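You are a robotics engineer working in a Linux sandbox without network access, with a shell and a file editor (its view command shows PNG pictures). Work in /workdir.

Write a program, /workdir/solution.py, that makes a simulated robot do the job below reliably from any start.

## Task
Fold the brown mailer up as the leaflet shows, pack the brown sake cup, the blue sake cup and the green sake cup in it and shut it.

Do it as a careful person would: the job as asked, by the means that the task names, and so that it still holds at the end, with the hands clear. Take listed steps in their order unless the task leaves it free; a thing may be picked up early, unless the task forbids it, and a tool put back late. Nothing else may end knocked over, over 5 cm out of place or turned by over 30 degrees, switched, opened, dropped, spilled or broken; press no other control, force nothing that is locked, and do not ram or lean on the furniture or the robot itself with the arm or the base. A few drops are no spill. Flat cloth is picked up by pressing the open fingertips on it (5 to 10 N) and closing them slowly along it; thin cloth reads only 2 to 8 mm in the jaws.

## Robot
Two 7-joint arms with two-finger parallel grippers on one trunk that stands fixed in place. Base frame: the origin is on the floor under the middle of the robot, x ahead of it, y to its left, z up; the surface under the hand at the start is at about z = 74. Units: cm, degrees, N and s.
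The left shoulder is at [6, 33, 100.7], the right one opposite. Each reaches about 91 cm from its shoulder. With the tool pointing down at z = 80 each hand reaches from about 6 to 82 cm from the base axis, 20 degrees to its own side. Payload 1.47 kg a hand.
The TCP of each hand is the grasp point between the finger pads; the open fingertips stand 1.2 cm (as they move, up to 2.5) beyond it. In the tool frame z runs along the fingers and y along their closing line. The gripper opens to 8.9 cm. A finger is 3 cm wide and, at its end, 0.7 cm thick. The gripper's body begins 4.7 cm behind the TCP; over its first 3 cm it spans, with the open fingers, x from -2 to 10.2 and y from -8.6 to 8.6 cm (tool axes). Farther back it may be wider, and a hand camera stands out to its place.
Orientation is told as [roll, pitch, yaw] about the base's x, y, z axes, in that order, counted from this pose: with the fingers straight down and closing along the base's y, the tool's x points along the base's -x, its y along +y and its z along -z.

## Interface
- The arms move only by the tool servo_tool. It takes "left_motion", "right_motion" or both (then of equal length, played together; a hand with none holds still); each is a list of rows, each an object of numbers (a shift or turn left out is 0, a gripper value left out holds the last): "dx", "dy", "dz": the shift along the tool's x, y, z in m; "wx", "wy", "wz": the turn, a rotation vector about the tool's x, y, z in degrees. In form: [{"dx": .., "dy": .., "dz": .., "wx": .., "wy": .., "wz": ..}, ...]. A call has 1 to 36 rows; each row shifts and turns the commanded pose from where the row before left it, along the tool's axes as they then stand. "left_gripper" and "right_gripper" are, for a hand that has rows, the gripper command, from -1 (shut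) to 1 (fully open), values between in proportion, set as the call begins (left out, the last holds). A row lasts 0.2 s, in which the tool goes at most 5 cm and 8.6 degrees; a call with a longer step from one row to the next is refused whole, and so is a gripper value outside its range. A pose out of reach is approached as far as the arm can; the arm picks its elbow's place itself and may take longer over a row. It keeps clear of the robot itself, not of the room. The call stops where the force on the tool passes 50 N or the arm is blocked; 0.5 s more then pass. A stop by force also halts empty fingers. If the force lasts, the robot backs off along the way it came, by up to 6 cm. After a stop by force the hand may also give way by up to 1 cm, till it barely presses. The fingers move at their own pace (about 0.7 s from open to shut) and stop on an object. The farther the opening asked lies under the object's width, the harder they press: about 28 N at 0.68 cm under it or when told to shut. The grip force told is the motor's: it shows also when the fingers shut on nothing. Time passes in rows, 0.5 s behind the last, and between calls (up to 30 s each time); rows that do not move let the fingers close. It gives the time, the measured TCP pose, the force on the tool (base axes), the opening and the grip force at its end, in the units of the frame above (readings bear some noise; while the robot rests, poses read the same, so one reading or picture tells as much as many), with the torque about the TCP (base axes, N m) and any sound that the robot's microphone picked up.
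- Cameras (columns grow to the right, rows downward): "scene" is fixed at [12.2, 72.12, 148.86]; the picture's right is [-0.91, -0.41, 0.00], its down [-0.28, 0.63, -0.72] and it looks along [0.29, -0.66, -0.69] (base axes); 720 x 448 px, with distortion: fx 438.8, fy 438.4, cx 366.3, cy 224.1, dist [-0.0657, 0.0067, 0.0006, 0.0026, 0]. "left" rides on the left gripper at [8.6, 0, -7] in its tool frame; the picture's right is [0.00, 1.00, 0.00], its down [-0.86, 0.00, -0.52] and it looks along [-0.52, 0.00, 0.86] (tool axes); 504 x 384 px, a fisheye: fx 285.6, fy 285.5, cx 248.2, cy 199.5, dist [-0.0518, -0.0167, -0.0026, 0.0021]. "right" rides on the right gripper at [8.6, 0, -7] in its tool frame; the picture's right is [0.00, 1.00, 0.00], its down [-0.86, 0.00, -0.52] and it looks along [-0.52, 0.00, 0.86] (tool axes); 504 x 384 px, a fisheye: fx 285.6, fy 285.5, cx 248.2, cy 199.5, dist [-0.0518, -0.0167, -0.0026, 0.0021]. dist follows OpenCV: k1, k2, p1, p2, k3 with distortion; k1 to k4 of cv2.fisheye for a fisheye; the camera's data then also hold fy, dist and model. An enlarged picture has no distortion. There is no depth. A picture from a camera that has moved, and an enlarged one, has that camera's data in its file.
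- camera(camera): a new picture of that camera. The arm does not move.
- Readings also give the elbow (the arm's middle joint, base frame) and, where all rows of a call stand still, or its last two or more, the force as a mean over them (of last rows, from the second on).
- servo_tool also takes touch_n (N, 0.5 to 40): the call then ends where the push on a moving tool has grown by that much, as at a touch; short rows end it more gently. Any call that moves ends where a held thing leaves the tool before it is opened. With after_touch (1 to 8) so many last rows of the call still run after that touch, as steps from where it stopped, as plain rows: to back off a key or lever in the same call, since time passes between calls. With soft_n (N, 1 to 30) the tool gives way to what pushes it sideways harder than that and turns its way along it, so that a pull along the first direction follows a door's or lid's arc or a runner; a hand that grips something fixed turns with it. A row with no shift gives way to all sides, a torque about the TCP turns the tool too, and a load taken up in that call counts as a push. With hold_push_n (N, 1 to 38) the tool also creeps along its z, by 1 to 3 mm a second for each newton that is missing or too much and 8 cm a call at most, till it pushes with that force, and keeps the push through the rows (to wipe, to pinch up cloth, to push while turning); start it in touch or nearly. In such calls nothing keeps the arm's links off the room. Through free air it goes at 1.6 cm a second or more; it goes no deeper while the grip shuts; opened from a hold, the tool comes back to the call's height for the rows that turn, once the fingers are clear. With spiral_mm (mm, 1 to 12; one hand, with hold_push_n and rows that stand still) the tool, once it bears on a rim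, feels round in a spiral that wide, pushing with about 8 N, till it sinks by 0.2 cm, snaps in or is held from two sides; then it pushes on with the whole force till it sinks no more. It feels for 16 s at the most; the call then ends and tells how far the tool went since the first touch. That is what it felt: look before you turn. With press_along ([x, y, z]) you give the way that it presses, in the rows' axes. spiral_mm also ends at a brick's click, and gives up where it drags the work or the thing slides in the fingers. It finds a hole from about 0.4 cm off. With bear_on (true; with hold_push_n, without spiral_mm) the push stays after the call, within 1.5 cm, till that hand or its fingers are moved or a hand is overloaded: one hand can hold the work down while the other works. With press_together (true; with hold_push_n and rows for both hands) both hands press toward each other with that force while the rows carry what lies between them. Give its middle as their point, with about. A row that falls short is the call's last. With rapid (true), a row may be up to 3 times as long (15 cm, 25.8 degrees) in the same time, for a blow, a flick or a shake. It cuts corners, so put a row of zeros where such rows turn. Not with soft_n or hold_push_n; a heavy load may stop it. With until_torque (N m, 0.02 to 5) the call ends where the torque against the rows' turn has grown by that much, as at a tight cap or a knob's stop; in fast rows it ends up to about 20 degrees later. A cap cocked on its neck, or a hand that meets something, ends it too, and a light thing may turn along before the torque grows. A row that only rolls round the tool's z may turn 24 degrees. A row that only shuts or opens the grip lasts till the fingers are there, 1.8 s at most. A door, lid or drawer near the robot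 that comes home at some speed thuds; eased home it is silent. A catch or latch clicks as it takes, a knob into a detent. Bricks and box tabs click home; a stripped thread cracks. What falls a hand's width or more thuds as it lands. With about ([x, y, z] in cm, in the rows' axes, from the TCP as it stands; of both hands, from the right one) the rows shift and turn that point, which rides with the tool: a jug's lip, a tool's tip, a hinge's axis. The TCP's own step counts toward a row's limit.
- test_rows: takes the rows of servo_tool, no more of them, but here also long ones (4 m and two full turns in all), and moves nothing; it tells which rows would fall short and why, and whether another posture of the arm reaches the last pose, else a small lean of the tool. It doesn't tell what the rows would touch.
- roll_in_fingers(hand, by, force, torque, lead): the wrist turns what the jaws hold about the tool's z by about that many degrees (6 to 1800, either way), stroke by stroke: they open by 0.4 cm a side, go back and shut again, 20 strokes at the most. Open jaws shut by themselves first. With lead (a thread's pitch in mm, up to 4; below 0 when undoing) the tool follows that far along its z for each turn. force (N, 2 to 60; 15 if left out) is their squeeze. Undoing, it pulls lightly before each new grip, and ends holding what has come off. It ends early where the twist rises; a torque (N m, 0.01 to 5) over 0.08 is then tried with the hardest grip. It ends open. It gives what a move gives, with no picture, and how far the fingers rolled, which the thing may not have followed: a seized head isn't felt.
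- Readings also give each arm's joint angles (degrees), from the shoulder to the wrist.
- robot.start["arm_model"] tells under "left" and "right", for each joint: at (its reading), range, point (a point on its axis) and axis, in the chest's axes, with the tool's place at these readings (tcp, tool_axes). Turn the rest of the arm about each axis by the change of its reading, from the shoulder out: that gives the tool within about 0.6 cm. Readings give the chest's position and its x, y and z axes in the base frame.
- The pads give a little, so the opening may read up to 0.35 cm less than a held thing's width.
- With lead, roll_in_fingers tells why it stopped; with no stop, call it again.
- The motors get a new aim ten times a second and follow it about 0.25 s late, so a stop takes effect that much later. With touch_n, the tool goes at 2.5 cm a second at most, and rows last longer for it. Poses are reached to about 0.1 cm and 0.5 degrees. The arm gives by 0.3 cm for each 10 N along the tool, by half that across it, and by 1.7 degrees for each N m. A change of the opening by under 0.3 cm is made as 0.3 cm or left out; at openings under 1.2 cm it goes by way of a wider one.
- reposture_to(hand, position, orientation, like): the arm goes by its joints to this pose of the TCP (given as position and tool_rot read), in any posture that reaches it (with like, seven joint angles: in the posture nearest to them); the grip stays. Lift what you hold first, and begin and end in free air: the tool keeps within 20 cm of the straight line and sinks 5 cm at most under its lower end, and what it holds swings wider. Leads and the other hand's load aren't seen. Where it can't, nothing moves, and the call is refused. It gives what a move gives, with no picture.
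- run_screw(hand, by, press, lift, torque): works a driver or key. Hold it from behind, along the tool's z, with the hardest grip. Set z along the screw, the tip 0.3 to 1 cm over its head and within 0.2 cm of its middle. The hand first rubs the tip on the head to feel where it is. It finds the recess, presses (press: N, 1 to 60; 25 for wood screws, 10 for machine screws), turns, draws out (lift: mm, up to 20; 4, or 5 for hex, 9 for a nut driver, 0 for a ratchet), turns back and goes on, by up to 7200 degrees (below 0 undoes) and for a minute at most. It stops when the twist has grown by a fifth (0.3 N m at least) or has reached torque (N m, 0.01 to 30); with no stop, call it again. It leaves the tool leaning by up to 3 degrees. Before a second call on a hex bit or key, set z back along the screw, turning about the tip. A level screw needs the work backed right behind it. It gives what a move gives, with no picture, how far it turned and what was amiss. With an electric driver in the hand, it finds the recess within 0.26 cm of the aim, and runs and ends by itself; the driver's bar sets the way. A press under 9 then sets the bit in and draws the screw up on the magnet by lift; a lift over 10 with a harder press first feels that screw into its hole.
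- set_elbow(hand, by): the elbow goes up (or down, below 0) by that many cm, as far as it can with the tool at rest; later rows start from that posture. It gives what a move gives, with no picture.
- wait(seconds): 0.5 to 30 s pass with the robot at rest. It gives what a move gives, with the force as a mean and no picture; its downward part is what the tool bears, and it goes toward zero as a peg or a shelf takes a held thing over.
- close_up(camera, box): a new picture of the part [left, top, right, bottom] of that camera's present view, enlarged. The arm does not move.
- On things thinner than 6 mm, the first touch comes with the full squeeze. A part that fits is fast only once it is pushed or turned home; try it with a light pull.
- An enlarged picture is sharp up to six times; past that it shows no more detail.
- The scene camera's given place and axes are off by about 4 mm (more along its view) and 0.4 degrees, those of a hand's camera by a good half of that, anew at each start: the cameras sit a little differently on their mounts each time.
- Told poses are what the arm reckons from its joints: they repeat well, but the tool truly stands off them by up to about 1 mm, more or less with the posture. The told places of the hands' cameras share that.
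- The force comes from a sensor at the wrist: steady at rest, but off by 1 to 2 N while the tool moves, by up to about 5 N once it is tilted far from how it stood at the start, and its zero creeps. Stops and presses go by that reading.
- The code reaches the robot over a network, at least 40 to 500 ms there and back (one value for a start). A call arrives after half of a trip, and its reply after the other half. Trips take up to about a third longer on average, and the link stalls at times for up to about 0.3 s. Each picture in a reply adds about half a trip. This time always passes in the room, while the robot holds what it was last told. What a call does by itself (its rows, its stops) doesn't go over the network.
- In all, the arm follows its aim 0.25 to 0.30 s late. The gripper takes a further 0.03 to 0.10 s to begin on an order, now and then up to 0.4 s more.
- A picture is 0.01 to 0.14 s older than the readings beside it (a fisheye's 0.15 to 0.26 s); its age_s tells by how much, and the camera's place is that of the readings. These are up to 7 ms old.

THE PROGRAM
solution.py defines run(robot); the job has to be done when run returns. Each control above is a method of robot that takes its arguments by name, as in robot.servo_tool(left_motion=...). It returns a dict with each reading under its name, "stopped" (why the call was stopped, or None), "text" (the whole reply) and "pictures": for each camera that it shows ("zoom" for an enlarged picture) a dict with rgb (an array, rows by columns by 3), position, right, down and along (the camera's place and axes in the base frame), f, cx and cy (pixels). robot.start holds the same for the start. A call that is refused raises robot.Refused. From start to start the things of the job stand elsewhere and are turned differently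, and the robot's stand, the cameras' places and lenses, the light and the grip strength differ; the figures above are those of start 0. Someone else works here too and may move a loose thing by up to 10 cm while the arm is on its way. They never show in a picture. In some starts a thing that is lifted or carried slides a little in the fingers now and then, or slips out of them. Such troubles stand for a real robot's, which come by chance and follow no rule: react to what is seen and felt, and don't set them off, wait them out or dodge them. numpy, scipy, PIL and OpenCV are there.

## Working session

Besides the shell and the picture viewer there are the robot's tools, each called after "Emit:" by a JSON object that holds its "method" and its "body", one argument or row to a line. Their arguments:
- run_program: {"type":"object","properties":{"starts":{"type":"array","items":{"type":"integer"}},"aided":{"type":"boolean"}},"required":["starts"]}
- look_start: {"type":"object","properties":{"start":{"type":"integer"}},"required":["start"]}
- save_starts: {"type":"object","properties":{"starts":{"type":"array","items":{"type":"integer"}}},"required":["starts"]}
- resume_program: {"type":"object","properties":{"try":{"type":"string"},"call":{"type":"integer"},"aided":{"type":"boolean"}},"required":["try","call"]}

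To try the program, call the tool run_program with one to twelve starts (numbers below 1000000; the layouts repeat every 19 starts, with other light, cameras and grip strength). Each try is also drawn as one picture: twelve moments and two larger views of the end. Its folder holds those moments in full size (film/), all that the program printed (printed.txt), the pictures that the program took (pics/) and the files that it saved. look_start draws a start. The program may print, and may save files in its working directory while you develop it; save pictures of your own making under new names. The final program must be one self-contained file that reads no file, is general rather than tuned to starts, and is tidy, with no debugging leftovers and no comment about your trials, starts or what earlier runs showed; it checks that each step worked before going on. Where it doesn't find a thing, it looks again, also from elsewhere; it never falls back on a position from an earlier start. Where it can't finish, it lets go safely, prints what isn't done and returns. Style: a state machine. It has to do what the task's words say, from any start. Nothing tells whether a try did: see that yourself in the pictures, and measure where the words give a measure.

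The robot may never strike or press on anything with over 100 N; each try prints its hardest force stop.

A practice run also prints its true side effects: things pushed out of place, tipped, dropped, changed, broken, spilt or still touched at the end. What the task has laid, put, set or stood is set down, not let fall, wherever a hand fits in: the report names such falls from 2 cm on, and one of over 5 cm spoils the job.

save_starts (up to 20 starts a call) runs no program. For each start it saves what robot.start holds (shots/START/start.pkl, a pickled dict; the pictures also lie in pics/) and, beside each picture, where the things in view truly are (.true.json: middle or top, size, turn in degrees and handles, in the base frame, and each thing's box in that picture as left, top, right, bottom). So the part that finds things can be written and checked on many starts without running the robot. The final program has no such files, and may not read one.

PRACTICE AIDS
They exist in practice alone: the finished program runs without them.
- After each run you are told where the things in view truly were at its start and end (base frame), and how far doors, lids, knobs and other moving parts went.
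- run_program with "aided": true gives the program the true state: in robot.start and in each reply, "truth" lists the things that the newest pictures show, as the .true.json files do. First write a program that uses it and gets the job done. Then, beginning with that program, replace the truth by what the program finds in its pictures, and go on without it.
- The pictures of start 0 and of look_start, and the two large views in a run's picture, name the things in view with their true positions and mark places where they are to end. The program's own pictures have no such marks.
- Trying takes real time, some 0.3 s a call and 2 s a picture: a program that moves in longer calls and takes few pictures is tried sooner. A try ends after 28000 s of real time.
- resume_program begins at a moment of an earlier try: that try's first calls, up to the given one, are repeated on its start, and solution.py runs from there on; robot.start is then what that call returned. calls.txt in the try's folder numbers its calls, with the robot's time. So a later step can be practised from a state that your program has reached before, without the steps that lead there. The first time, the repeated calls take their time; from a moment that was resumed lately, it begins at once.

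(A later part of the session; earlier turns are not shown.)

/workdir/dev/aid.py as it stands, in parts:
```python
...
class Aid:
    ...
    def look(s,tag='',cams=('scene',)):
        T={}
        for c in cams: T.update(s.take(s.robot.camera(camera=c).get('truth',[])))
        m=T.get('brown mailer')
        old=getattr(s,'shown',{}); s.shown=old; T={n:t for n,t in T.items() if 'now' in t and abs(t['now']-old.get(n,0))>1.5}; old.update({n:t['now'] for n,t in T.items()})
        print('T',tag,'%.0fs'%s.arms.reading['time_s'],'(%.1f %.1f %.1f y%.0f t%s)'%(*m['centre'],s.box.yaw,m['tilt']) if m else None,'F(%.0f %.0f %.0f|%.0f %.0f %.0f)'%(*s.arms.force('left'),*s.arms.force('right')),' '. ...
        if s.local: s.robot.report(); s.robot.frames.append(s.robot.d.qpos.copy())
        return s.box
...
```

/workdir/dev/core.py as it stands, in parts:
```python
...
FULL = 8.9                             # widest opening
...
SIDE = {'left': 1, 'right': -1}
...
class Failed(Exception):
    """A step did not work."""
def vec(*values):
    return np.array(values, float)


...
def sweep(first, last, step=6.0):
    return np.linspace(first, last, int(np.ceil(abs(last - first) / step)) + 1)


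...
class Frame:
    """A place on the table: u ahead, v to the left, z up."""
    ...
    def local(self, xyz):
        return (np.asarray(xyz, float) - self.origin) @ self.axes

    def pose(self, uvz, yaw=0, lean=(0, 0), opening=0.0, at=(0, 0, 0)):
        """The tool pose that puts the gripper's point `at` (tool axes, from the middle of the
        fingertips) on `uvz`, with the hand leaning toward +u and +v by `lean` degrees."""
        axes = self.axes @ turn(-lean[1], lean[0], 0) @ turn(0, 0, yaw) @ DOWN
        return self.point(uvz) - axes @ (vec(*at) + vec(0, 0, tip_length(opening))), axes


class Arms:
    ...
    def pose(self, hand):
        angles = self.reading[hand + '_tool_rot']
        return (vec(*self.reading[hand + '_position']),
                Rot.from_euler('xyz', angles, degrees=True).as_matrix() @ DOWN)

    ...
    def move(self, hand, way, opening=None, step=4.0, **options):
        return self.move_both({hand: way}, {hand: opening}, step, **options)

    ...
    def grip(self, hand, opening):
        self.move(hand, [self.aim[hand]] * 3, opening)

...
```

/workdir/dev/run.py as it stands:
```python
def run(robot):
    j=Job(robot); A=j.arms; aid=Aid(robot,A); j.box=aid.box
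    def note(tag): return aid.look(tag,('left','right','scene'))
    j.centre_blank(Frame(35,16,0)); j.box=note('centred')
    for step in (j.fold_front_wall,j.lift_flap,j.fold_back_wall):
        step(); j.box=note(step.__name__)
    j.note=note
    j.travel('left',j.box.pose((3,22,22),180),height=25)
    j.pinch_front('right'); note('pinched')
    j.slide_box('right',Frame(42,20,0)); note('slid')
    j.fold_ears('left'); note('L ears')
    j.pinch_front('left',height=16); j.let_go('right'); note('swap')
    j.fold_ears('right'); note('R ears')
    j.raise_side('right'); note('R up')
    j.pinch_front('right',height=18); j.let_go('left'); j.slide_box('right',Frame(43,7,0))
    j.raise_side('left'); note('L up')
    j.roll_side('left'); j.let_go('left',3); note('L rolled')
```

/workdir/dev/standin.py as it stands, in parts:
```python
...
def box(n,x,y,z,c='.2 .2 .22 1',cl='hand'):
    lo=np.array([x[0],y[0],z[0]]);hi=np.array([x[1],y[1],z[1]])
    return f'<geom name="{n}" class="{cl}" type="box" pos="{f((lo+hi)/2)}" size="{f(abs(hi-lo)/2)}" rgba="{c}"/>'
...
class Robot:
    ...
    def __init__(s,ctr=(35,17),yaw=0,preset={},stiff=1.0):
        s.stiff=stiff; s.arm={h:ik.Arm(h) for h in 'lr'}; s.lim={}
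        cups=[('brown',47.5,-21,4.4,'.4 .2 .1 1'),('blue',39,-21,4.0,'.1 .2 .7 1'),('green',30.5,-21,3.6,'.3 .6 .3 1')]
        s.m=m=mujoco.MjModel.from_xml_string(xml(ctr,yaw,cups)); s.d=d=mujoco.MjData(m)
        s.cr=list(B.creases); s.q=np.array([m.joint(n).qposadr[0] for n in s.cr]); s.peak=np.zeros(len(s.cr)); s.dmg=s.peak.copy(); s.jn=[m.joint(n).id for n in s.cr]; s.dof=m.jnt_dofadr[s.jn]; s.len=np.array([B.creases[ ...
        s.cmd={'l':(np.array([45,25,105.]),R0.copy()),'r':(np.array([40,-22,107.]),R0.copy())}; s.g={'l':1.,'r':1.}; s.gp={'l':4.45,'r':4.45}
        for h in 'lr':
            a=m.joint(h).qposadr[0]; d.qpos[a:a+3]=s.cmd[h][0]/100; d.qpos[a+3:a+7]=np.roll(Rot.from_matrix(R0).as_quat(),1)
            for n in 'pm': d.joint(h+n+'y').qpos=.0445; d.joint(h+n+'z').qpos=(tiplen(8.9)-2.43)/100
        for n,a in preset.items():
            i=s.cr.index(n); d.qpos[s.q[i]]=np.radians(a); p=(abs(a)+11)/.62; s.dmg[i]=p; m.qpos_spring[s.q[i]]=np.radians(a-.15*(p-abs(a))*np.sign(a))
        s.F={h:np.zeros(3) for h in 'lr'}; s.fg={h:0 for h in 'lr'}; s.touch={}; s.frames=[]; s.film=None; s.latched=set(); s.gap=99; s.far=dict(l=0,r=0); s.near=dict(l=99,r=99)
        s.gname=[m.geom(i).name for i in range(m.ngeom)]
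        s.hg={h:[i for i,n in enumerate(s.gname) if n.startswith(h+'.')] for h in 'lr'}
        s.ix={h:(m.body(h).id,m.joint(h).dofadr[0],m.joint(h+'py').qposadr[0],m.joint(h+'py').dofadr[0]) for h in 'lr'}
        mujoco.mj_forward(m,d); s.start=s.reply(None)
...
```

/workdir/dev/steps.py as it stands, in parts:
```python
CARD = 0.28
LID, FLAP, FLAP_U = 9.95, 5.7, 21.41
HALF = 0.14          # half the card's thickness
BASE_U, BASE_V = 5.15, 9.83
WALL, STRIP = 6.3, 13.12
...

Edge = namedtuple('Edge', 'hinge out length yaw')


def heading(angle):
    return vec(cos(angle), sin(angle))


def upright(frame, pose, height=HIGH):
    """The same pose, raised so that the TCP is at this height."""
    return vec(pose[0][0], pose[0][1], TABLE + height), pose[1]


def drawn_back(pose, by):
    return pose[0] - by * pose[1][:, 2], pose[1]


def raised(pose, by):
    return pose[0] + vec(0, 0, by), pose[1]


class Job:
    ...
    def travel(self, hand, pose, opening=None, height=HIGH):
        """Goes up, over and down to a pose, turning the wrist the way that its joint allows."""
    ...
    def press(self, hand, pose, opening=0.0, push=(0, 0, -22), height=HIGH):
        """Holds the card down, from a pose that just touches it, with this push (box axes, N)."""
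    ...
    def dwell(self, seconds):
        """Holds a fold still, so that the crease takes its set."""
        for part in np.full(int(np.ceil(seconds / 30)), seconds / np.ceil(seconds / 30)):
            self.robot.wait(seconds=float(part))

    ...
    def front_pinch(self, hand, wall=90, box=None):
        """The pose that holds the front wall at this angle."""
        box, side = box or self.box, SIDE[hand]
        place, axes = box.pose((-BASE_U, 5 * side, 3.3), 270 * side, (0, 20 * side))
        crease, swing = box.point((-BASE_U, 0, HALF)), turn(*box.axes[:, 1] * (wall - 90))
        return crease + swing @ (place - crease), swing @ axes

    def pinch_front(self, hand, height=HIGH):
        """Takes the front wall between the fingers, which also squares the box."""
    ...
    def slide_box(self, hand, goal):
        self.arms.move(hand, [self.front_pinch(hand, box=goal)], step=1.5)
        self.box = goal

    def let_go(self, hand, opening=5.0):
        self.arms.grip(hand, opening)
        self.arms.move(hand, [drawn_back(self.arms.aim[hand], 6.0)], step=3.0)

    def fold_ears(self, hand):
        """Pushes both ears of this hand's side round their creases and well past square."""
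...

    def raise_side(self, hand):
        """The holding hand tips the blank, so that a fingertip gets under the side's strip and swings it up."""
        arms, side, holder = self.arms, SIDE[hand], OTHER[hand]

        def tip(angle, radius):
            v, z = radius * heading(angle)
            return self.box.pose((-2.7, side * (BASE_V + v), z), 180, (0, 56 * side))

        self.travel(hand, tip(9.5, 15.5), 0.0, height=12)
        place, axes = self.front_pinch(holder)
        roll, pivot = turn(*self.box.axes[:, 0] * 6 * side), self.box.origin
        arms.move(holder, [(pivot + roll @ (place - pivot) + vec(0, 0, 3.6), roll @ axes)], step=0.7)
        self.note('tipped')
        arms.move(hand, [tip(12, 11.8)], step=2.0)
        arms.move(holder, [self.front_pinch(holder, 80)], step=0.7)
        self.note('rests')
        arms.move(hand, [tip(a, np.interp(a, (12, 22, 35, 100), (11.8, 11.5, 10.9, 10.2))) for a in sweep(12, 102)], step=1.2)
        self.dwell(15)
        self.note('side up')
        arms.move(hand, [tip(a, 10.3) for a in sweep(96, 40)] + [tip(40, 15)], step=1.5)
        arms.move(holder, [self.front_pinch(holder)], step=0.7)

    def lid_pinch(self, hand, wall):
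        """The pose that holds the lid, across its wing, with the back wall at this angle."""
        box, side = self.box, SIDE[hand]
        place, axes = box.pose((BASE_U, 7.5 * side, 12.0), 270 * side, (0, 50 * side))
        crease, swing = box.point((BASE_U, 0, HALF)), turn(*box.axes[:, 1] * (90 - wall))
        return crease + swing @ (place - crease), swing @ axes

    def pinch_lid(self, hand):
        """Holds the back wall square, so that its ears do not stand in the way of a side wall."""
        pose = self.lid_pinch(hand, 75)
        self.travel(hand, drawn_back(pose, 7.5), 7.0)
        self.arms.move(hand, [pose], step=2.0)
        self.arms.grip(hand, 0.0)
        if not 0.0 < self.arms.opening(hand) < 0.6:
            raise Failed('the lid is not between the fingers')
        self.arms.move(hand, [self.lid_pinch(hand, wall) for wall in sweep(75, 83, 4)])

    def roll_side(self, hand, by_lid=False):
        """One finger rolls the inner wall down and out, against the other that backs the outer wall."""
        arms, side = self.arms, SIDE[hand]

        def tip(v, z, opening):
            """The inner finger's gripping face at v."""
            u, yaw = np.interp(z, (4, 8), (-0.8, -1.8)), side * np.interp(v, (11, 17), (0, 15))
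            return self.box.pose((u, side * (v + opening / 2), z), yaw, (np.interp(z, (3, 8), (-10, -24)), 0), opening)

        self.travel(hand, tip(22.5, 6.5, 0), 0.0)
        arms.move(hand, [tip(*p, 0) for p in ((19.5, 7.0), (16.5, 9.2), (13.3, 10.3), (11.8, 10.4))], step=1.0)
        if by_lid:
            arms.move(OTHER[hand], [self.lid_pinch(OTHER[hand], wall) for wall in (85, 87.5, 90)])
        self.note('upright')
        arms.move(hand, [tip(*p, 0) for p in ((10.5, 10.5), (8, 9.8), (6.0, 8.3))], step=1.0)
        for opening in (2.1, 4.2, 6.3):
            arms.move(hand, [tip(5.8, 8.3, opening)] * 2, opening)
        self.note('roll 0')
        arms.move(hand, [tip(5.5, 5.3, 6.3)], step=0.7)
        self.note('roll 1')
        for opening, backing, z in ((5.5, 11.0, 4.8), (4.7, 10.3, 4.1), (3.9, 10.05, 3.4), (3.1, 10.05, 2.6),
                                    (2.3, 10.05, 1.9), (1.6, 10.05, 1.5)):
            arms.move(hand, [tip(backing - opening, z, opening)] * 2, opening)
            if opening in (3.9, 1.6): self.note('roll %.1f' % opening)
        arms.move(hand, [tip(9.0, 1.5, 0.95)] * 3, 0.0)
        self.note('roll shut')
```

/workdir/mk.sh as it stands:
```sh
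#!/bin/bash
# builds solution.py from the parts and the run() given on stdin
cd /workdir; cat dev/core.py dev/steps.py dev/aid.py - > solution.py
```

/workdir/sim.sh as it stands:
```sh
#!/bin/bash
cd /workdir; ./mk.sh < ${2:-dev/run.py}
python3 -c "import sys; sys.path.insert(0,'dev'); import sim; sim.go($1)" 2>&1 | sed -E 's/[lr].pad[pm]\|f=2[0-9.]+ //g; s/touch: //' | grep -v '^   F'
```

```bash
cd /workdir
python3 - <<'E'
s=open('/workdir/dev/steps.py').read()
a=s.index("        for opening, backing, z in ((5.5")
s=s[:a]+'''        for opening, backing, z in ((5.5, 11.0, 4.8), (4.7, 10.3, 4.1), (3.9, 10.05, 3.4), (3.9, 10.05, 1.5),
                                    (3.0, 10.05, 1.6), (2.3, 10.05, 1.9), (1.6, 10.05, 2.2)):
            arms.move(hand, [tip(backing - opening, z, opening)] * 2, opening, step=0.7)
        for opening in (0.0, 0.8, 1.4, 3.0):
            arms.move(hand, [tip(9.0, 2.3, 0.95)] * 3, opening)
        self.note('roll open')
        arms.move(hand, [tip(9.0, 9.5, 0.95)])

    def press_wall_top(self, hand):
        """Pushes the tab of a rolled wall home in its slot."""
        def tip(z):
            return self.box.pose((-0.5, 9.4 * SIDE[hand], z), 0, (-16, 0))

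        self.arms.move(hand, [tip(8.5)] * 2, 0.0)
        self.arms.move(hand, [tip(7.2), tip(6.1)], step=0.4)
        self.note('pressed')
        self.arms.move(hand, [tip(10)])
'''
s=s.replace("def raise_side(self, hand):","def raise_side(self, hand, wall):").replace("self.front_pinch(holder, 80)","self.front_pinch(holder, wall)")
s=s.replace("        self.note('roll 0')\n","").replace("        self.note('upright')\n","")
open('/workdir/dev/steps.py','w').write(s)
E
tail -2 runs/031_start0/calls.txt
cat > /tmp/r.py <<'E'
def run(robot):
    j=Job(robot); A=j.arms; aid=Aid(robot,A); j.box=Frame(42,20,0)
    def note(tag): return aid.look(tag,('left','right','scene'))
    if aid.local:
        j.pinch_front('right'); j.fold_ears('left'); j.pinch_front('left',height=16); j.let_go('right'); j.fold_ears('right'); j.raise_side('right',80)
        j.let_go('left'); j.pinch_lid('left'); j.roll_side('right',True); j.press_wall_top('right')
    j.note=note; note('start')
    j.let_go('left'); j.box=Frame(41.7,20,0)
    j.pinch_front('right',height=13); note('pinched')
    j.travel('left',j.box.pose((0,22,24),200,(0,30)))
    j.slide_box('right',Frame(46,6,0)); note('slid')
    j.raise_side('left',87); note('L up')
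    j.roll_side('left'); j.press_wall_top('left'); note('done')
E
./sim.sh "ctr=(42,20),yaw=0,preset={'f':88,'b':80,'tuck':30},views=None" /tmp/r.py | sed -E 's/l.pad[pm]\|L?lidw?=[0-9.]+ //g' | cut -c1-250
```

```text
254 496.0 s servo_tool
255 496.2 s camera
   click R [89. 86. 90.]
T start 104s (41.5 20.3 74.2 y0 t0) F(-0 -1 2|-0 0 -0) b=86 f=85 Lbe=70 Lfe=76 lid=4 Rbe=89 Rfe=89 Rin=89 Rout=89 Rtop=91 tuck=26
   r.padp|f=30.0 l.ribm|Lfe=1.9 l.padm|Lfe=3.8 l.padp|Lfe=3.8 l.ribp|Lbe=1.9 l.padp|Lbe=5.9 l.padm|Lbe=3.7 l.padm|f=30.0 r.ribp|Rfe=1.9 r.padp|Rfe=3.1 r.padm|Rfe=4.2 r.ribm|Rbe=1.9 r.padm|Rbe=5.3 r.padp|Rbe=3.6 r.ribm|Rin=1.4 r.padm|Rin=2.4 r.ribp|Ri
T pinched 111s (41.7 20.2 74.2 y0 t0) F(0 0 0|0 0 0) f=90 lid=-0
   | gap 10.0 Fmax 2 
T slid 116s (46.0 6.2 74.2 y0 t0) F(-0 -0 0|-0 1 0) 
   | gap 10.0 Fmax 1 
T tipped 120s (46.0 6.2 77.3 y0 t8) F(-0 -0 -0|0 -0 -1) f=85
   | gap 10.0 Fmax 1 
T rests 122s (46.0 6.2 74.2 y-0 t0) F(-0 0 -1|0 0 1) f=87 Lin=7 Lout=13 Ltop=7
   l.ribp|Lin=1.2 | gap 10.0 Fmax 1 
T side up 126s (46.0 6.1 74.2 y0 t0) F(-0 2 0|0 -1 1) b=84 Lbe=90 Lfe=90 Lin=10 Lout=90 Ltop=25 Rtop=85
   l.ribp|Lin=2.9 l.padp|Lin=2.1 | gap 10.0 Fmax 3 
T L up 130s (46.0 6.1 74.2 y-0 t0) F(0 0 -0|-0 -0 1) f=90 Lbe=79 Lfe=85 Lin=2 Lout=40 Ltop=7
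   l.padm|Lin=1.8 l.padp|Lin=1.2 l.ribp|Lin=0.3 | gap 10.0 Fmax 2 
T roll 1 144s (46.0 6.1 74.1 y0 t0) F(-1 -0 2|0 -0 -1) Lbe=89 Lfe=89 Lin=27 Lout=87 Ltop=88
   l.ribm|Lin=1.8 l.linkm|Lin=3.8 l.padm|Lin=3.4 | gap 3.8 Fmax 4 
   click L [89. 91. 86.]
T roll open 154s (46.0 6.2 74.2 y0 t1) F(-0 0 -0|-0 -0 0) Lin=91 Lout=89 Ltop=90
   l.padm|Lin=33.4 l.padp|Lout=30.0 | gap 4.8 Fmax 7 
T pressed 157s (46.0 6.1 74.1 y0 t0) F(-3 -0 27|0 0 -1) Lin=89 Ltop=92
   l.padp|Ltop=20.6 l.padm|Ltop=6.6 | gap 6.4 Fmax 25 
T done 157s (46.0 6.1 74.2 y0 t0) F(-0 -0 -0|0 0 -0) 
   l.padp|Ltop=3.6 | gap 7.7 Fmax 15 
```

```bash
cd /workdir && sed -i "s/j.pinch_front('right',height=13)/j.pinch_front('right',height=20)/" /tmp/r.py && ./mk.sh < /tmp/r.py
```

```text
(no output)
```

Emit:
{"method": "resume_program", "body": {
  "try": "031_start0",
  "call": 254,
  "aided": true
}}

```text
start 0: the program ran to its end; ended at 592 s after 70 calls; force stops 0; side effects: cup box front is still touched; picture: runs/032_start0/film.png
truly, at the start (base frame, cm): brown mailer middle [34.2, 15.7, 74.1], turned -75.0 degrees; sake cup middle [47.5, -21.8, 76.8], turned -96.0 degrees; brown mailer inside top [34.6, 15.8, 74.3], turned -75.0 degrees; sake cup middle [39.0, -20.9, 76.8], turned -96.0 degrees; sake cup middle [30.6, -19.9, 76.8], turned -96.0 degrees; brown mailer right back ear middle [45.1, 6.4, 74.1], turned to 0.0 degrees (shut 90.0, open 0.0); brown mailer back wall middle [42.2, 17.8, 74.1], turned to -0.0 degrees (shut 90.0, open 0.0); brown mailer right lid wing middle [52.9, 9.3, 74.1], turned to 0.0 degrees (shut 90.0, open 0.0); brown mailer lid middle [50.1, 19.9, 74.1], turned to -0.0 degrees (shut 90.0, open 0.0); brown mailer right outer wall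 middle [37.6, 3.1, 74.1], turned to -0.0 degrees (shut 90.0, open 0.0); order board middle [39.0, -20.9, 74.4], turned -96.0 degrees; brown mailer right wall top middle [38.5, -0.3, 74.1], turned to -0.0 degrees (shut 90.0, open 0.0); brown mailer right inner wall middle [39.4, -3.5, 74.1], turned to -0.0 degrees (shut 90.0, open 0.0); brown mailer tuck flap middle [57.6, 22.0, 74.1], turned to -0.0 degrees (shut 90.0, open 0.0); brown mailer right front ear middle [29.4, 2.2, 74.1], turned to -0.0 degrees (shut 90.0, open 0.0); brown mailer front wall middle [26.2, 13.5, 74.1], turned to 0.0 degrees (shut 90.0, open 0.0)
truly, at the end (base frame, cm): brown mailer middle [46.1, 5.8, 74.2], turned -90.0 degrees; sake cup middle [47.5, -21.8, 76.8], turned -96.0 degrees; brown mailer inside top [46.5, 5.8, 74.3], turned -90.0 degrees; sake cup middle [39.0, -20.9, 76.8], turned -96.0 degrees; sake cup middle [30.6, -19.9, 76.8], turned -96.0 degrees; brown mailer left wall top middle [46.1, 15.3, 80.4], turned to 92.2 degrees (shut 90.0, open 0.0); brown mailer front wall middle [40.9, 5.8, 77.3], turned to 89.9 degrees (shut 90.0, open 0.0); brown mailer right wall top middle [46.0, -3.7, 80.4], turned to 93.8 degrees (shut 90.0, open 0.0); brown mailer right inner wall middle [46.0, -3.3, 77.3], turned to 85.5 degrees (shut 90.0, open 0.0); brown mailer left lid wing middle [51.3, 16.8, 85.4], turned to 0.1 degrees (shut 90.0, open 0.0); brown mailer right outer wall middle [46.0, -4.0, 77.3], turned to 89.6 degrees (shut 90.0, open 0.0); brown mailer left inner wall middle [46.1, 15.0, 77.4], turned to 87.2 degrees (shut 90.0, open 0.0); brown mailer left outer wall middle [46.1, 15.7, 77.3], turned to 89.6 degrees (shut 90.0, open 0.0); brown mailer left front ear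 middle [43.2, 15.3, 77.2], turned to 89.4 degrees (shut 90.0, open 0.0); brown mailer left back ear middle [49.0, 15.3, 77.2], turned to 89.4 degrees (shut 90.0, open 0.0); brown mailer lid middle [51.3, 5.8, 85.5], turned to 0.6 degrees (shut 90.0, open 0.0)
truly, parts that move: brown mailer right back ear turns from 90 (shut) to 0 (open) degrees: 0 at the start, 0 to 89.4 on the way, 89.4 at the end; brown mailer back wall turns from 90 (shut) to 0 (open) degrees: -0 at the start, -0 to 89.4 on the way, 89.4 at the end; brown mailer right lid wing turns from 90 (shut) to 0 (open) degrees: 0 at the start, 0 to 0.1 on the way, 0.1 at the end; brown mailer lid turns from 90 (shut) to 0 (open) degrees: -0 at the start, -0 to 1.1 on the way, 0.6 at the end; brown mailer right outer wall turns from 90 (shut) to 0 (open) degrees: -0 at the start, -0 to 90.4 on the way, 89.6 at the end; brown mailer right wall top turns from 90 (shut) to 0 (open) degrees: -0 at the start, -0 to 93.9 on the way, 93.8 at the end; brown mailer right inner wall turns from 90 (shut) to 0 (open) degrees: -0 at the start, -0 to 99.3 on the way, 85.5 at the end; brown mailer tuck flap turns from 90 (shut) to 0 (open) degrees: -0 at the start, -0 to 30.3 on the way, 29.3 at the end
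T start 496s (41.8 19.9 74.2 y0 t0) F(1 -0 0|1 -0 0) f=88 Lbe=78 Lfe=84 Rfe=89 Rin=85 Rout=90 Rtop=94 tuck=29
T pinched 508s (41.8 19.9 74.2 y0 t0) F(1 -0 -0|1 -0 1) b=89 Rbe=89
T slid 514s (46.1 5.8 74.2 y0 t0) F(0 -0 0|0 -0 0) f=90
T tipped 520s (46.0 5.8 77.7 y0 t6) F(1 -0 0|1 -0 -0) 
T rests 523s (46.1 5.8 74.5 y0 t3) F(0 1 0|1 -1 0) Lin=6 Lout=12 Ltop=7
T side up 528s (46.1 5.8 74.4 y0 t2) F(1 3 0|0 -3 -0) Lbe=90 Lfe=90 Lin=12 Lout=90 Ltop=21
T L up 549s (46.1 5.8 74.2 y0 t0) F(1 -0 0|0 -1 1) Lfe=86 Lin=1 Lout=49 Ltop=9
T roll 1 568s (46.1 5.8 74.2 y0 t0) F(0 -0 2|2 -0 -0) Lfe=90 Lin=13 Lout=90 Ltop=99
  SOUND ['heard: click']
T roll open 583s (46.1 5.8 74.2 y0 t0) F(1 0 0|1 -0 -0) Lin=99 Ltop=80
T pressed 589s (46.1 5.8 74.2 y0 t0) F(-4 1 16|1 -0 -1) Lin=87 Ltop=92
T done 591s (46.1 5.8 74.2 y0 t0) F(1 0 1|1 -1 -0)
```

```bash
cd /workdir
tail -5 runs/032_start0/calls.txt | tr '\n' ';'; ls runs/032_start0/pics | tail -6; ls tmp | head -50 | tr '\n' ' '
```

```text
320 590.0 s camera;321 591.0 s servo_tool;322 591.1 s camera;323 591.4 s camera;324 591.6 s camera;363_left.json
363_left.png
364_right.json
364_right.png
365_scene.json
365_scene.png
m.png m1.png m2.png s.png t.py 
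```

View /workdir/runs/032_start0/film.png

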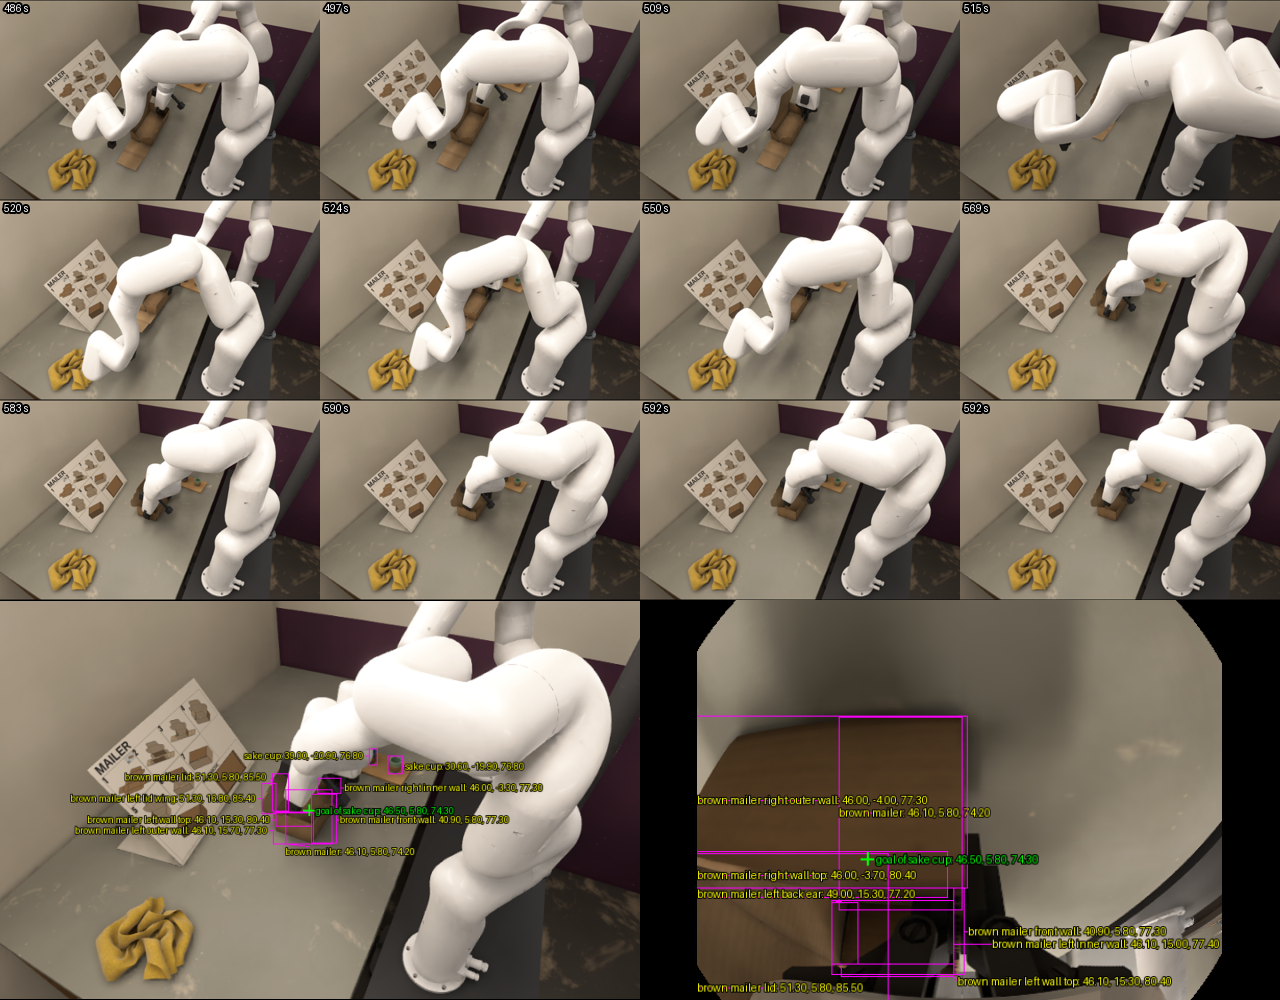

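```bash
cd /workdir
cat >> dev/steps.py <<'E'

    def cup_pose(self, frame, u, v, floor, width):
        """The pose that holds a cup by its upper half, leaning away from the lid."""
        return frame.pose((u - 0.3, v, floor + CUP_HEIGHT - 1.5), 0, (-18, 0), width)

    def pick_cup(self, cup, place, floor):
        arms = self.arms
        pose = self.cup_pose(Frame(*place, -45), 0, 0, floor, cup.width)
        self.travel('right', raised(pose, 3.5), cup.width + 3.0, height=14)
        arms.move('right', [pose], step=1.5)
        arms.grip('right', 0.0)
        self.note('gripped %.2f' % arms.opening('right'))
        arms.move('right', [raised(pose, 1.5)], step=1.0, carrying=True)

    def place_cup(self, cup):
        arms, (u, v) = self.arms, cup.place

        def pose(u, v, floor):
            return self.cup_pose(self.box, u, v, floor, cup.width)

        here = arms.aim['right']
        way = [(vec(*here[0][:2], pose(0, 0, 8.0)[0][2]), here[1]), pose(-1.2, -16, 8.0), pose(-1.2, v, 8.0)]
        arms.move('right', way + [pose(min(u, 0), v, 4.0), pose(u, v, CARD + 1.0)], step=2.0, carrying=True)
        arms.move('right', [pose(u, v, CARD - 0.5)], step=0.2, touch_n=3.0, carrying=True)
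        self.note('down %.2f' % (arms.pose('right')[0] - pose(u, v, CARD)[0])[2])
        arms.grip('right', arms.opening('right') + 0.8)
        arms.move('right', [pose(u, v, CARD + 2.0), pose(min(u, 0) - 1, v, 7.0)], step=1.5)

    def crease_flap(self, hand):
        """Bends the tuck flap down in front of the held lid."""
        def tip(angle, gap=0.0):
            z, u = 4.2 * heading(-angle) + (HALF + gap) * heading(90 - angle)
            u += BASE_U + 0.7 * np.tanh((90 - angle) / 10)
            return self.box.pose((u, 2.5 * SIDE[hand], HALF + WALL + LID + z), 270 * SIDE[hand])

        self.travel(hand, tip(15, 1.0), 0.0)
        self.arms.move(hand, [tip(a) for a in sweep(20, 114)], step=1.0)
        self.note('flap peak')
        self.arms.move(hand, [tip(a) for a in sweep(108, 45)], step=2.0)

    def fold_wing(self, hand):
        """Pushes the lid's wing on this hand's side round its crease and well past square."""
        side = SIDE[hand]

        def tip(inward, v):
            return self.box.pose((BASE_U - inward, side * v, 11.7), 90 * side, (0, 58 * side))

        self.travel(hand, tip(-3.2, 17), 0.0)
        way = ((-3.2, 12.4), (-1.4, 12.4), (0.5, 12.2), (1.8, 11.3), (2.9, 10.2), (3.3, 9.0), (3.3, 6.9))
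        self.arms.move(hand, [tip(*point) for point in way], step=0.7)
        self.dwell(4)
        self.note('wing peak')
        self.arms.move(hand, [tip(3.3, 16)], step=2.0)

    def pinch_side(self, hand):
        pose = self.box.pose((-1.5, 9.5 * SIDE[hand], 4.3), 0, (-25, 0), 1.0)
        self.travel(hand, drawn_back(pose, 5.0), 4.0)
        self.arms.move(hand, [pose], step=2.0)
        self.arms.grip(hand, 0.0)
        if not 0.6 < self.arms.opening(hand) < 1.3:
            raise Failed('the side wall is not between the fingers')

    def hold_down(self, hand):
        """Presses on the outer rim of a side wall, clear of the wing's way."""
        side = SIDE[hand]
        pose = self.box.pose((2.5, side * (BASE_V + HALF), WALL + CARD), 270 * side, (0, 24 * side), at=(-0.75, 0, 0))
        self.press(hand, pose, 0.0, (0, 0, -18))

    def close_lid(self, hand):
        """One finger swings the lid down while the other bends the tuck flap in behind the front wall."""
        arms = self.arms

        def along(angle, length):
            """The point on a panel's outer face, from its crease; the angle is counted from upright."""
            return length * heading(90 + angle) + HALF * heading(angle)

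        def straddle(lid, lean, opening):
            u, z = vec(BASE_U, WALL + HALF) + along(lid, 6.0) - opening / 2 * heading(-lean)
            return self.box.pose((u, SIDE[hand], z), 270 * SIDE[hand], (lean, 0), opening)

        def tuck(lid, flap):
            """Lean and opening that put the front fingertip on the flap."""
            span = along(lid, 6.0) - LID * heading(90 + lid) - along(lid + flap, 3.6)
            return lid, -np.degrees(np.arctan2(span[1], span[0])), np.linalg.norm(span)

        self.travel(hand, straddle(-12, 12, FULL), FULL)
        arms.move(hand, [straddle(lid, np.interp(lid, (0, 40), (12, 0)), FULL) for lid in sweep(-12, 42, 4)], step=1.0)
        self.note('lid 42')
        for lid, lean, opening in ((44, -4, 7.4), (45, -6, 6.2), tuck(46, 104), tuck(48, 115), tuck(56, 115), tuck(65, 113)):
            arms.move(hand, [straddle(lid, lean, opening)] * 2, opening, step=0.5)
            if lid >= 48: self.note('lid %d' % lid)
        for opening in (5.2, 6.6):
            arms.move(hand, [straddle(66, -8, opening)] * 2, opening)
        self.note('flap in')
        arms.move(hand, [straddle(lid, np.interp(lid, (66, 90), (-8, 5)), 6.6) for lid in sweep(66, 91, 3)], step=0.5)
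        self.note('lid 90')
        arms.move(hand, [raised(arms.aim[hand], 5)], step=0.7)
E
python3 - <<'E'
s=open('/workdir/dev/steps.py').read()
s=s.replace("Edge = namedtuple('Edge', 'hinge out length yaw')","""Edge = namedtuple('Edge', 'hinge out length yaw')
Cup = namedtuple('Cup', 'name width place')
CUPS = (Cup('green', 3.6, (2.3, 0.15)), Cup('blue', 4.0, (-1.2, 4.4)), Cup('brown', 4.4, (-1.1, -4.2)))
CUP_HEIGHT, BOARD = 3.8, 0.9""")
s=s.replace("def pinch_lid(self, hand):","def pinch_lid(self, hand, first=75, last=83):").replace("self.lid_pinch(hand, 75)","self.lid_pinch(hand, first)").replace("sweep(75, 83, 4)","sweep(first, last, 4)")
open('/workdir/dev/steps.py','w').write(s)
s=open('/workdir/dev/standin.py').read()
s=s.replace("        s.F={h:np.zeros(3)","        if 'Lin' in preset:\n            for n in ('Lfe','Rfe','Lbe','Rbe','f','b'): d.qpos[s.q[s.cr.index(n)]]=np.radians(89.5)\n        s.F={h:np.zeros(3)")
open('/workdir/dev/standin.py','w').write(s)
E
cat > /tmp/r.py <<'E'
def run(robot):
    j=Job(robot); A=j.arms; aid=Aid(robot,A); j.box=Frame(46,6,0)
    def note(tag): return aid.look(tag,('left','right','scene'))
    if aid.local: j.pinch_front('right')
    j.pinch_lid('left',88,88); j.let_go('right'); j.note=note; note('lid')
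    P={'brown':(47.5,-21),'blue':(39,-21),'green':(30.5,-21)} if aid.local else {'brown':(47.5,-21.8),'blue':(39,-20.9),'green':(30.6,-19.9)}
    for cup in CUPS:
        j.pick_cup(cup,P[cup.name],BOARD); j.place_cup(cup)
    note('packed'); print([np.round(j.box.local(t['centre']),1) for t in A.reading.get('truth',[]) if 'cup' in t['name']])
    j.crease_flap('right'); j.fold_wing('right')
    j.pinch_side('right'); j.let_go('left'); note('swap')
    j.fold_wing('left'); j.hold_down('left'); j.let_go('right',3); note('held')
    j.close_lid('right'); note('end')
E
cat > /tmp/box.txt <<'E'
ctr=(46,6),yaw=0,preset={'f':86,'b':84,'tuck':30,'Lfe':86,'Rfe':86,'Lbe':86,'Rbe':86,'Lout':90,'Rout':90,'Ltop':90,'Rtop':90,'Lin':90,'Rin':90}
E
./sim.sh "$(cat /tmp/box.txt),views=((110,15),),cols=6,sheet=dict(fov=42,W=230,H=200)" /tmp/r.py | sed -E 's/l.pad[pm]\|L?lidw?=[0-9.]+ //g' | cut -c1-220
```

```text
Traceback (most recent call last):
  File "<string>", line 1, in <module>
    import sys; sys.path.insert(0,'dev'); import sim; sim.go(ctr=(46,6),yaw=0,preset={'f':86,'b':84,'tuck':30,'Lfe':86,'Rfe':86,'Lbe':86,'Rbe':86,'Lout':90,'Rout':90,'Ltop':90,'Rtop':90,'Lin':90,'Rin':90},views=((110,15)
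                                                      ~~~~~~^^^^^^^^^^^^^^^^^^^^^^^^^^^^^^^^^^^^^^^^^^^^^^^^^^^^^^^^^^^^^^^^^^^^^^^^^^^^^^^^^^^^^^^^^^^^^^^^^^^^^^^^^^^^^^^^^^^^^^^^^^^^^^^^^^^^^^^^^^^^^^^^^^^^^^^^^^^^^^^^
  File "/workdir/dev/sim.py", line 7, in go
    try: load()['run'](r)
         ~~~~~~~~~~~~~^^^
  File "solution.py", line 623, in run
    j.fold_wing('left'); j.hold_down('left'); j.let_go('right',3); note('held')
                         ~~~~~~~~~~~^^^^^^^^
  File "solution.py", line 554, in hold_down
    self.press(hand, pose, 0.0, (0, 0, -18))
    ~~~~~~~~~~^^^^^^^^^^^^^^^^^^^^^^^^^^^^^^
  File "solution.py", line 222, in press
    self.travel(hand, raised(pose, 1.0), opening, height)
    ~~~~~~~~~~~^^^^^^^^^^^^^^^^^^^^^^^^^^^^^^^^^^^^^^^^^^
  File "solution.py", line 209, in travel
    self.arms.move(hand, way + [pose], opening)
    ~~~~~~~~~~~~~~^^^^^^^^^^^^^^^^^^^^^^^^^^^^^
  File "solution.py", line 84, in move
    return self.move_both({hand: way}, {hand: opening}, step, **options)
           ~~~~~~~~~~~~~~^^^^^^^^^^^^^^^^^^^^^^^^^^^^^^^^^^^^^^^^^^^^^^^
  File "solution.py", line 108, in move_both
    raise Failed('the arm was stopped: ' + stopped)
Failed: the arm was stopped: force
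   click L [90. 90. 90.]
   click R [90. 90. 90.]
T lid 17s (45.9 6.0 74.1 y0 t0) F(0 0 -0|-0 0 -0) b=87 f=90 Lbe=89 Lfe=89 Lin=90 Lout=90 Ltop=90 Rbe=89 Rfe=89 Rin=90 Rout=90 Rtop=90 tuck=29
   | gap 10.0 Fmax 1 
T gripped 3.59 23s (45.9 6.0 74.1 y0 t0) F(0 0 -0|0 -0 -0) 
   r.padp|green=28.0 r.padm|green=28.0 | gap 10.0 Fmax 0 NEAR r 21 
  r 30.8 [2.15 0.13 2.58] F [-0.5 -0.   3.7] e0.5/0 o 3.59 touch
T down -0.00 31s (45.9 6.0 74.1 y0 t0) F(0 0 -0|-0 -0 4) 
   r.padp|green=28.0 r.padm|green=28.0 | gap 3.8 Fmax 3 NEAR r 21 
T gripped 3.99 38s (45.9 6.0 74.1 y0 t0) F(0 0 -0|0 0 -0) 
   r.padp|green=27.7 r.padm|green=27.7 r.padp|blue=28.0 r.padm|blue=28.0 | gap 3.5 Fmax 4 
  r 45.0 [-1.36  4.37  2.46] F [-0.5 -0.   3.8] e0.4/0 o 3.99 touch
T down -0.12 45s (45.9 6.0 74.1 y0 t0) F(0 0 -0|-0 -0 4) f=88
   r.padp|blue=28.1 r.padm|blue=28.1 | gap 3.1 Fmax 3 
T gripped 4.39 52s (45.8 6.0 74.1 y0 t0) F(0 0 -0|0 -0 -0) tuck=27
   r.padp|blue=27.6 r.padm|blue=27.7 r.padp|brown=28.1 r.padm|brown=28.0 | gap 3.3 Fmax 4 
  r 58.4 [-1.24 -4.23  2.44] F [-0.8 -0.   5.7] e0.4/0 o 4.39 touch
T down -0.14 58s (45.8 6.0 74.1 y0 t0) F(0 0 -0|-1 -0 6) lid=2
   r.padp|brown=28.1 r.padm|brown=28.1 | gap 7.6 Fmax 5 
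T packed 61s (45.8 6.0 74.1 y0 t0) F(0 -0 -0|-0 0 -0) 
   r.padp|brown=27.5 r.padm|brown=27.4 r.linkm|Rin=1.3 | gap 7.9 Fmax 6 
[array([-1.1, -4.2,  2.2]), array([-1.2,  4.4,  2.2]), array([2.3, 0.2, 2.2])]
T flap peak 70s (45.8 6.1 74.1 y-0 t0) F(-0 -0 -0|0 0 4) tuck=114
   r.ribp|tuck=1.6 r.padp|tuck=4.9 r.padm|tuck=5.3 | gap 8.4 Fmax 6 
T wing peak 82s (45.8 6.2 74.1 y-0 t0) F(0 2 1|-1 -2 -0) b=86 f=86 Rlidw=129 tuck=59
   r.padm|tuck=4.1 r.padp|tuck=2.3 r.ribm|Rlidw=2.5 r.padm|Rlidw=3.6 r.padp|Rlidw=4.3 | gap 8.5 Fmax 4 
T swap 93s (45.8 6.1 74.1 y0 t0) F(-0 -0 -0|0 -0 1) Rin=104 Rlidw=69 Rtop=76
   r.padp|Rlidw=1.7 r.padm|Rlidw=0.3 r.padm|Rout=31.9 r.padp|Rin=32.3 | gap 10.0 Fmax 2 
T wing peak 102s (45.8 5.8 74.2 y-0 t0) F(-0 2 -0|-0 -3 1) Llidw=124 lid=-1 Rin=123 Rtop=57
   r.padm|Rout=33.6 r.padp|Rin=37.9 l.ribp|Llidw=2.8 | gap 10.0 Fmax 6 
  l 108.0 [ 1.14  9.86 13.73] F [-21.9   7.7  79.2] e6.7/1 o -0.0 force
```

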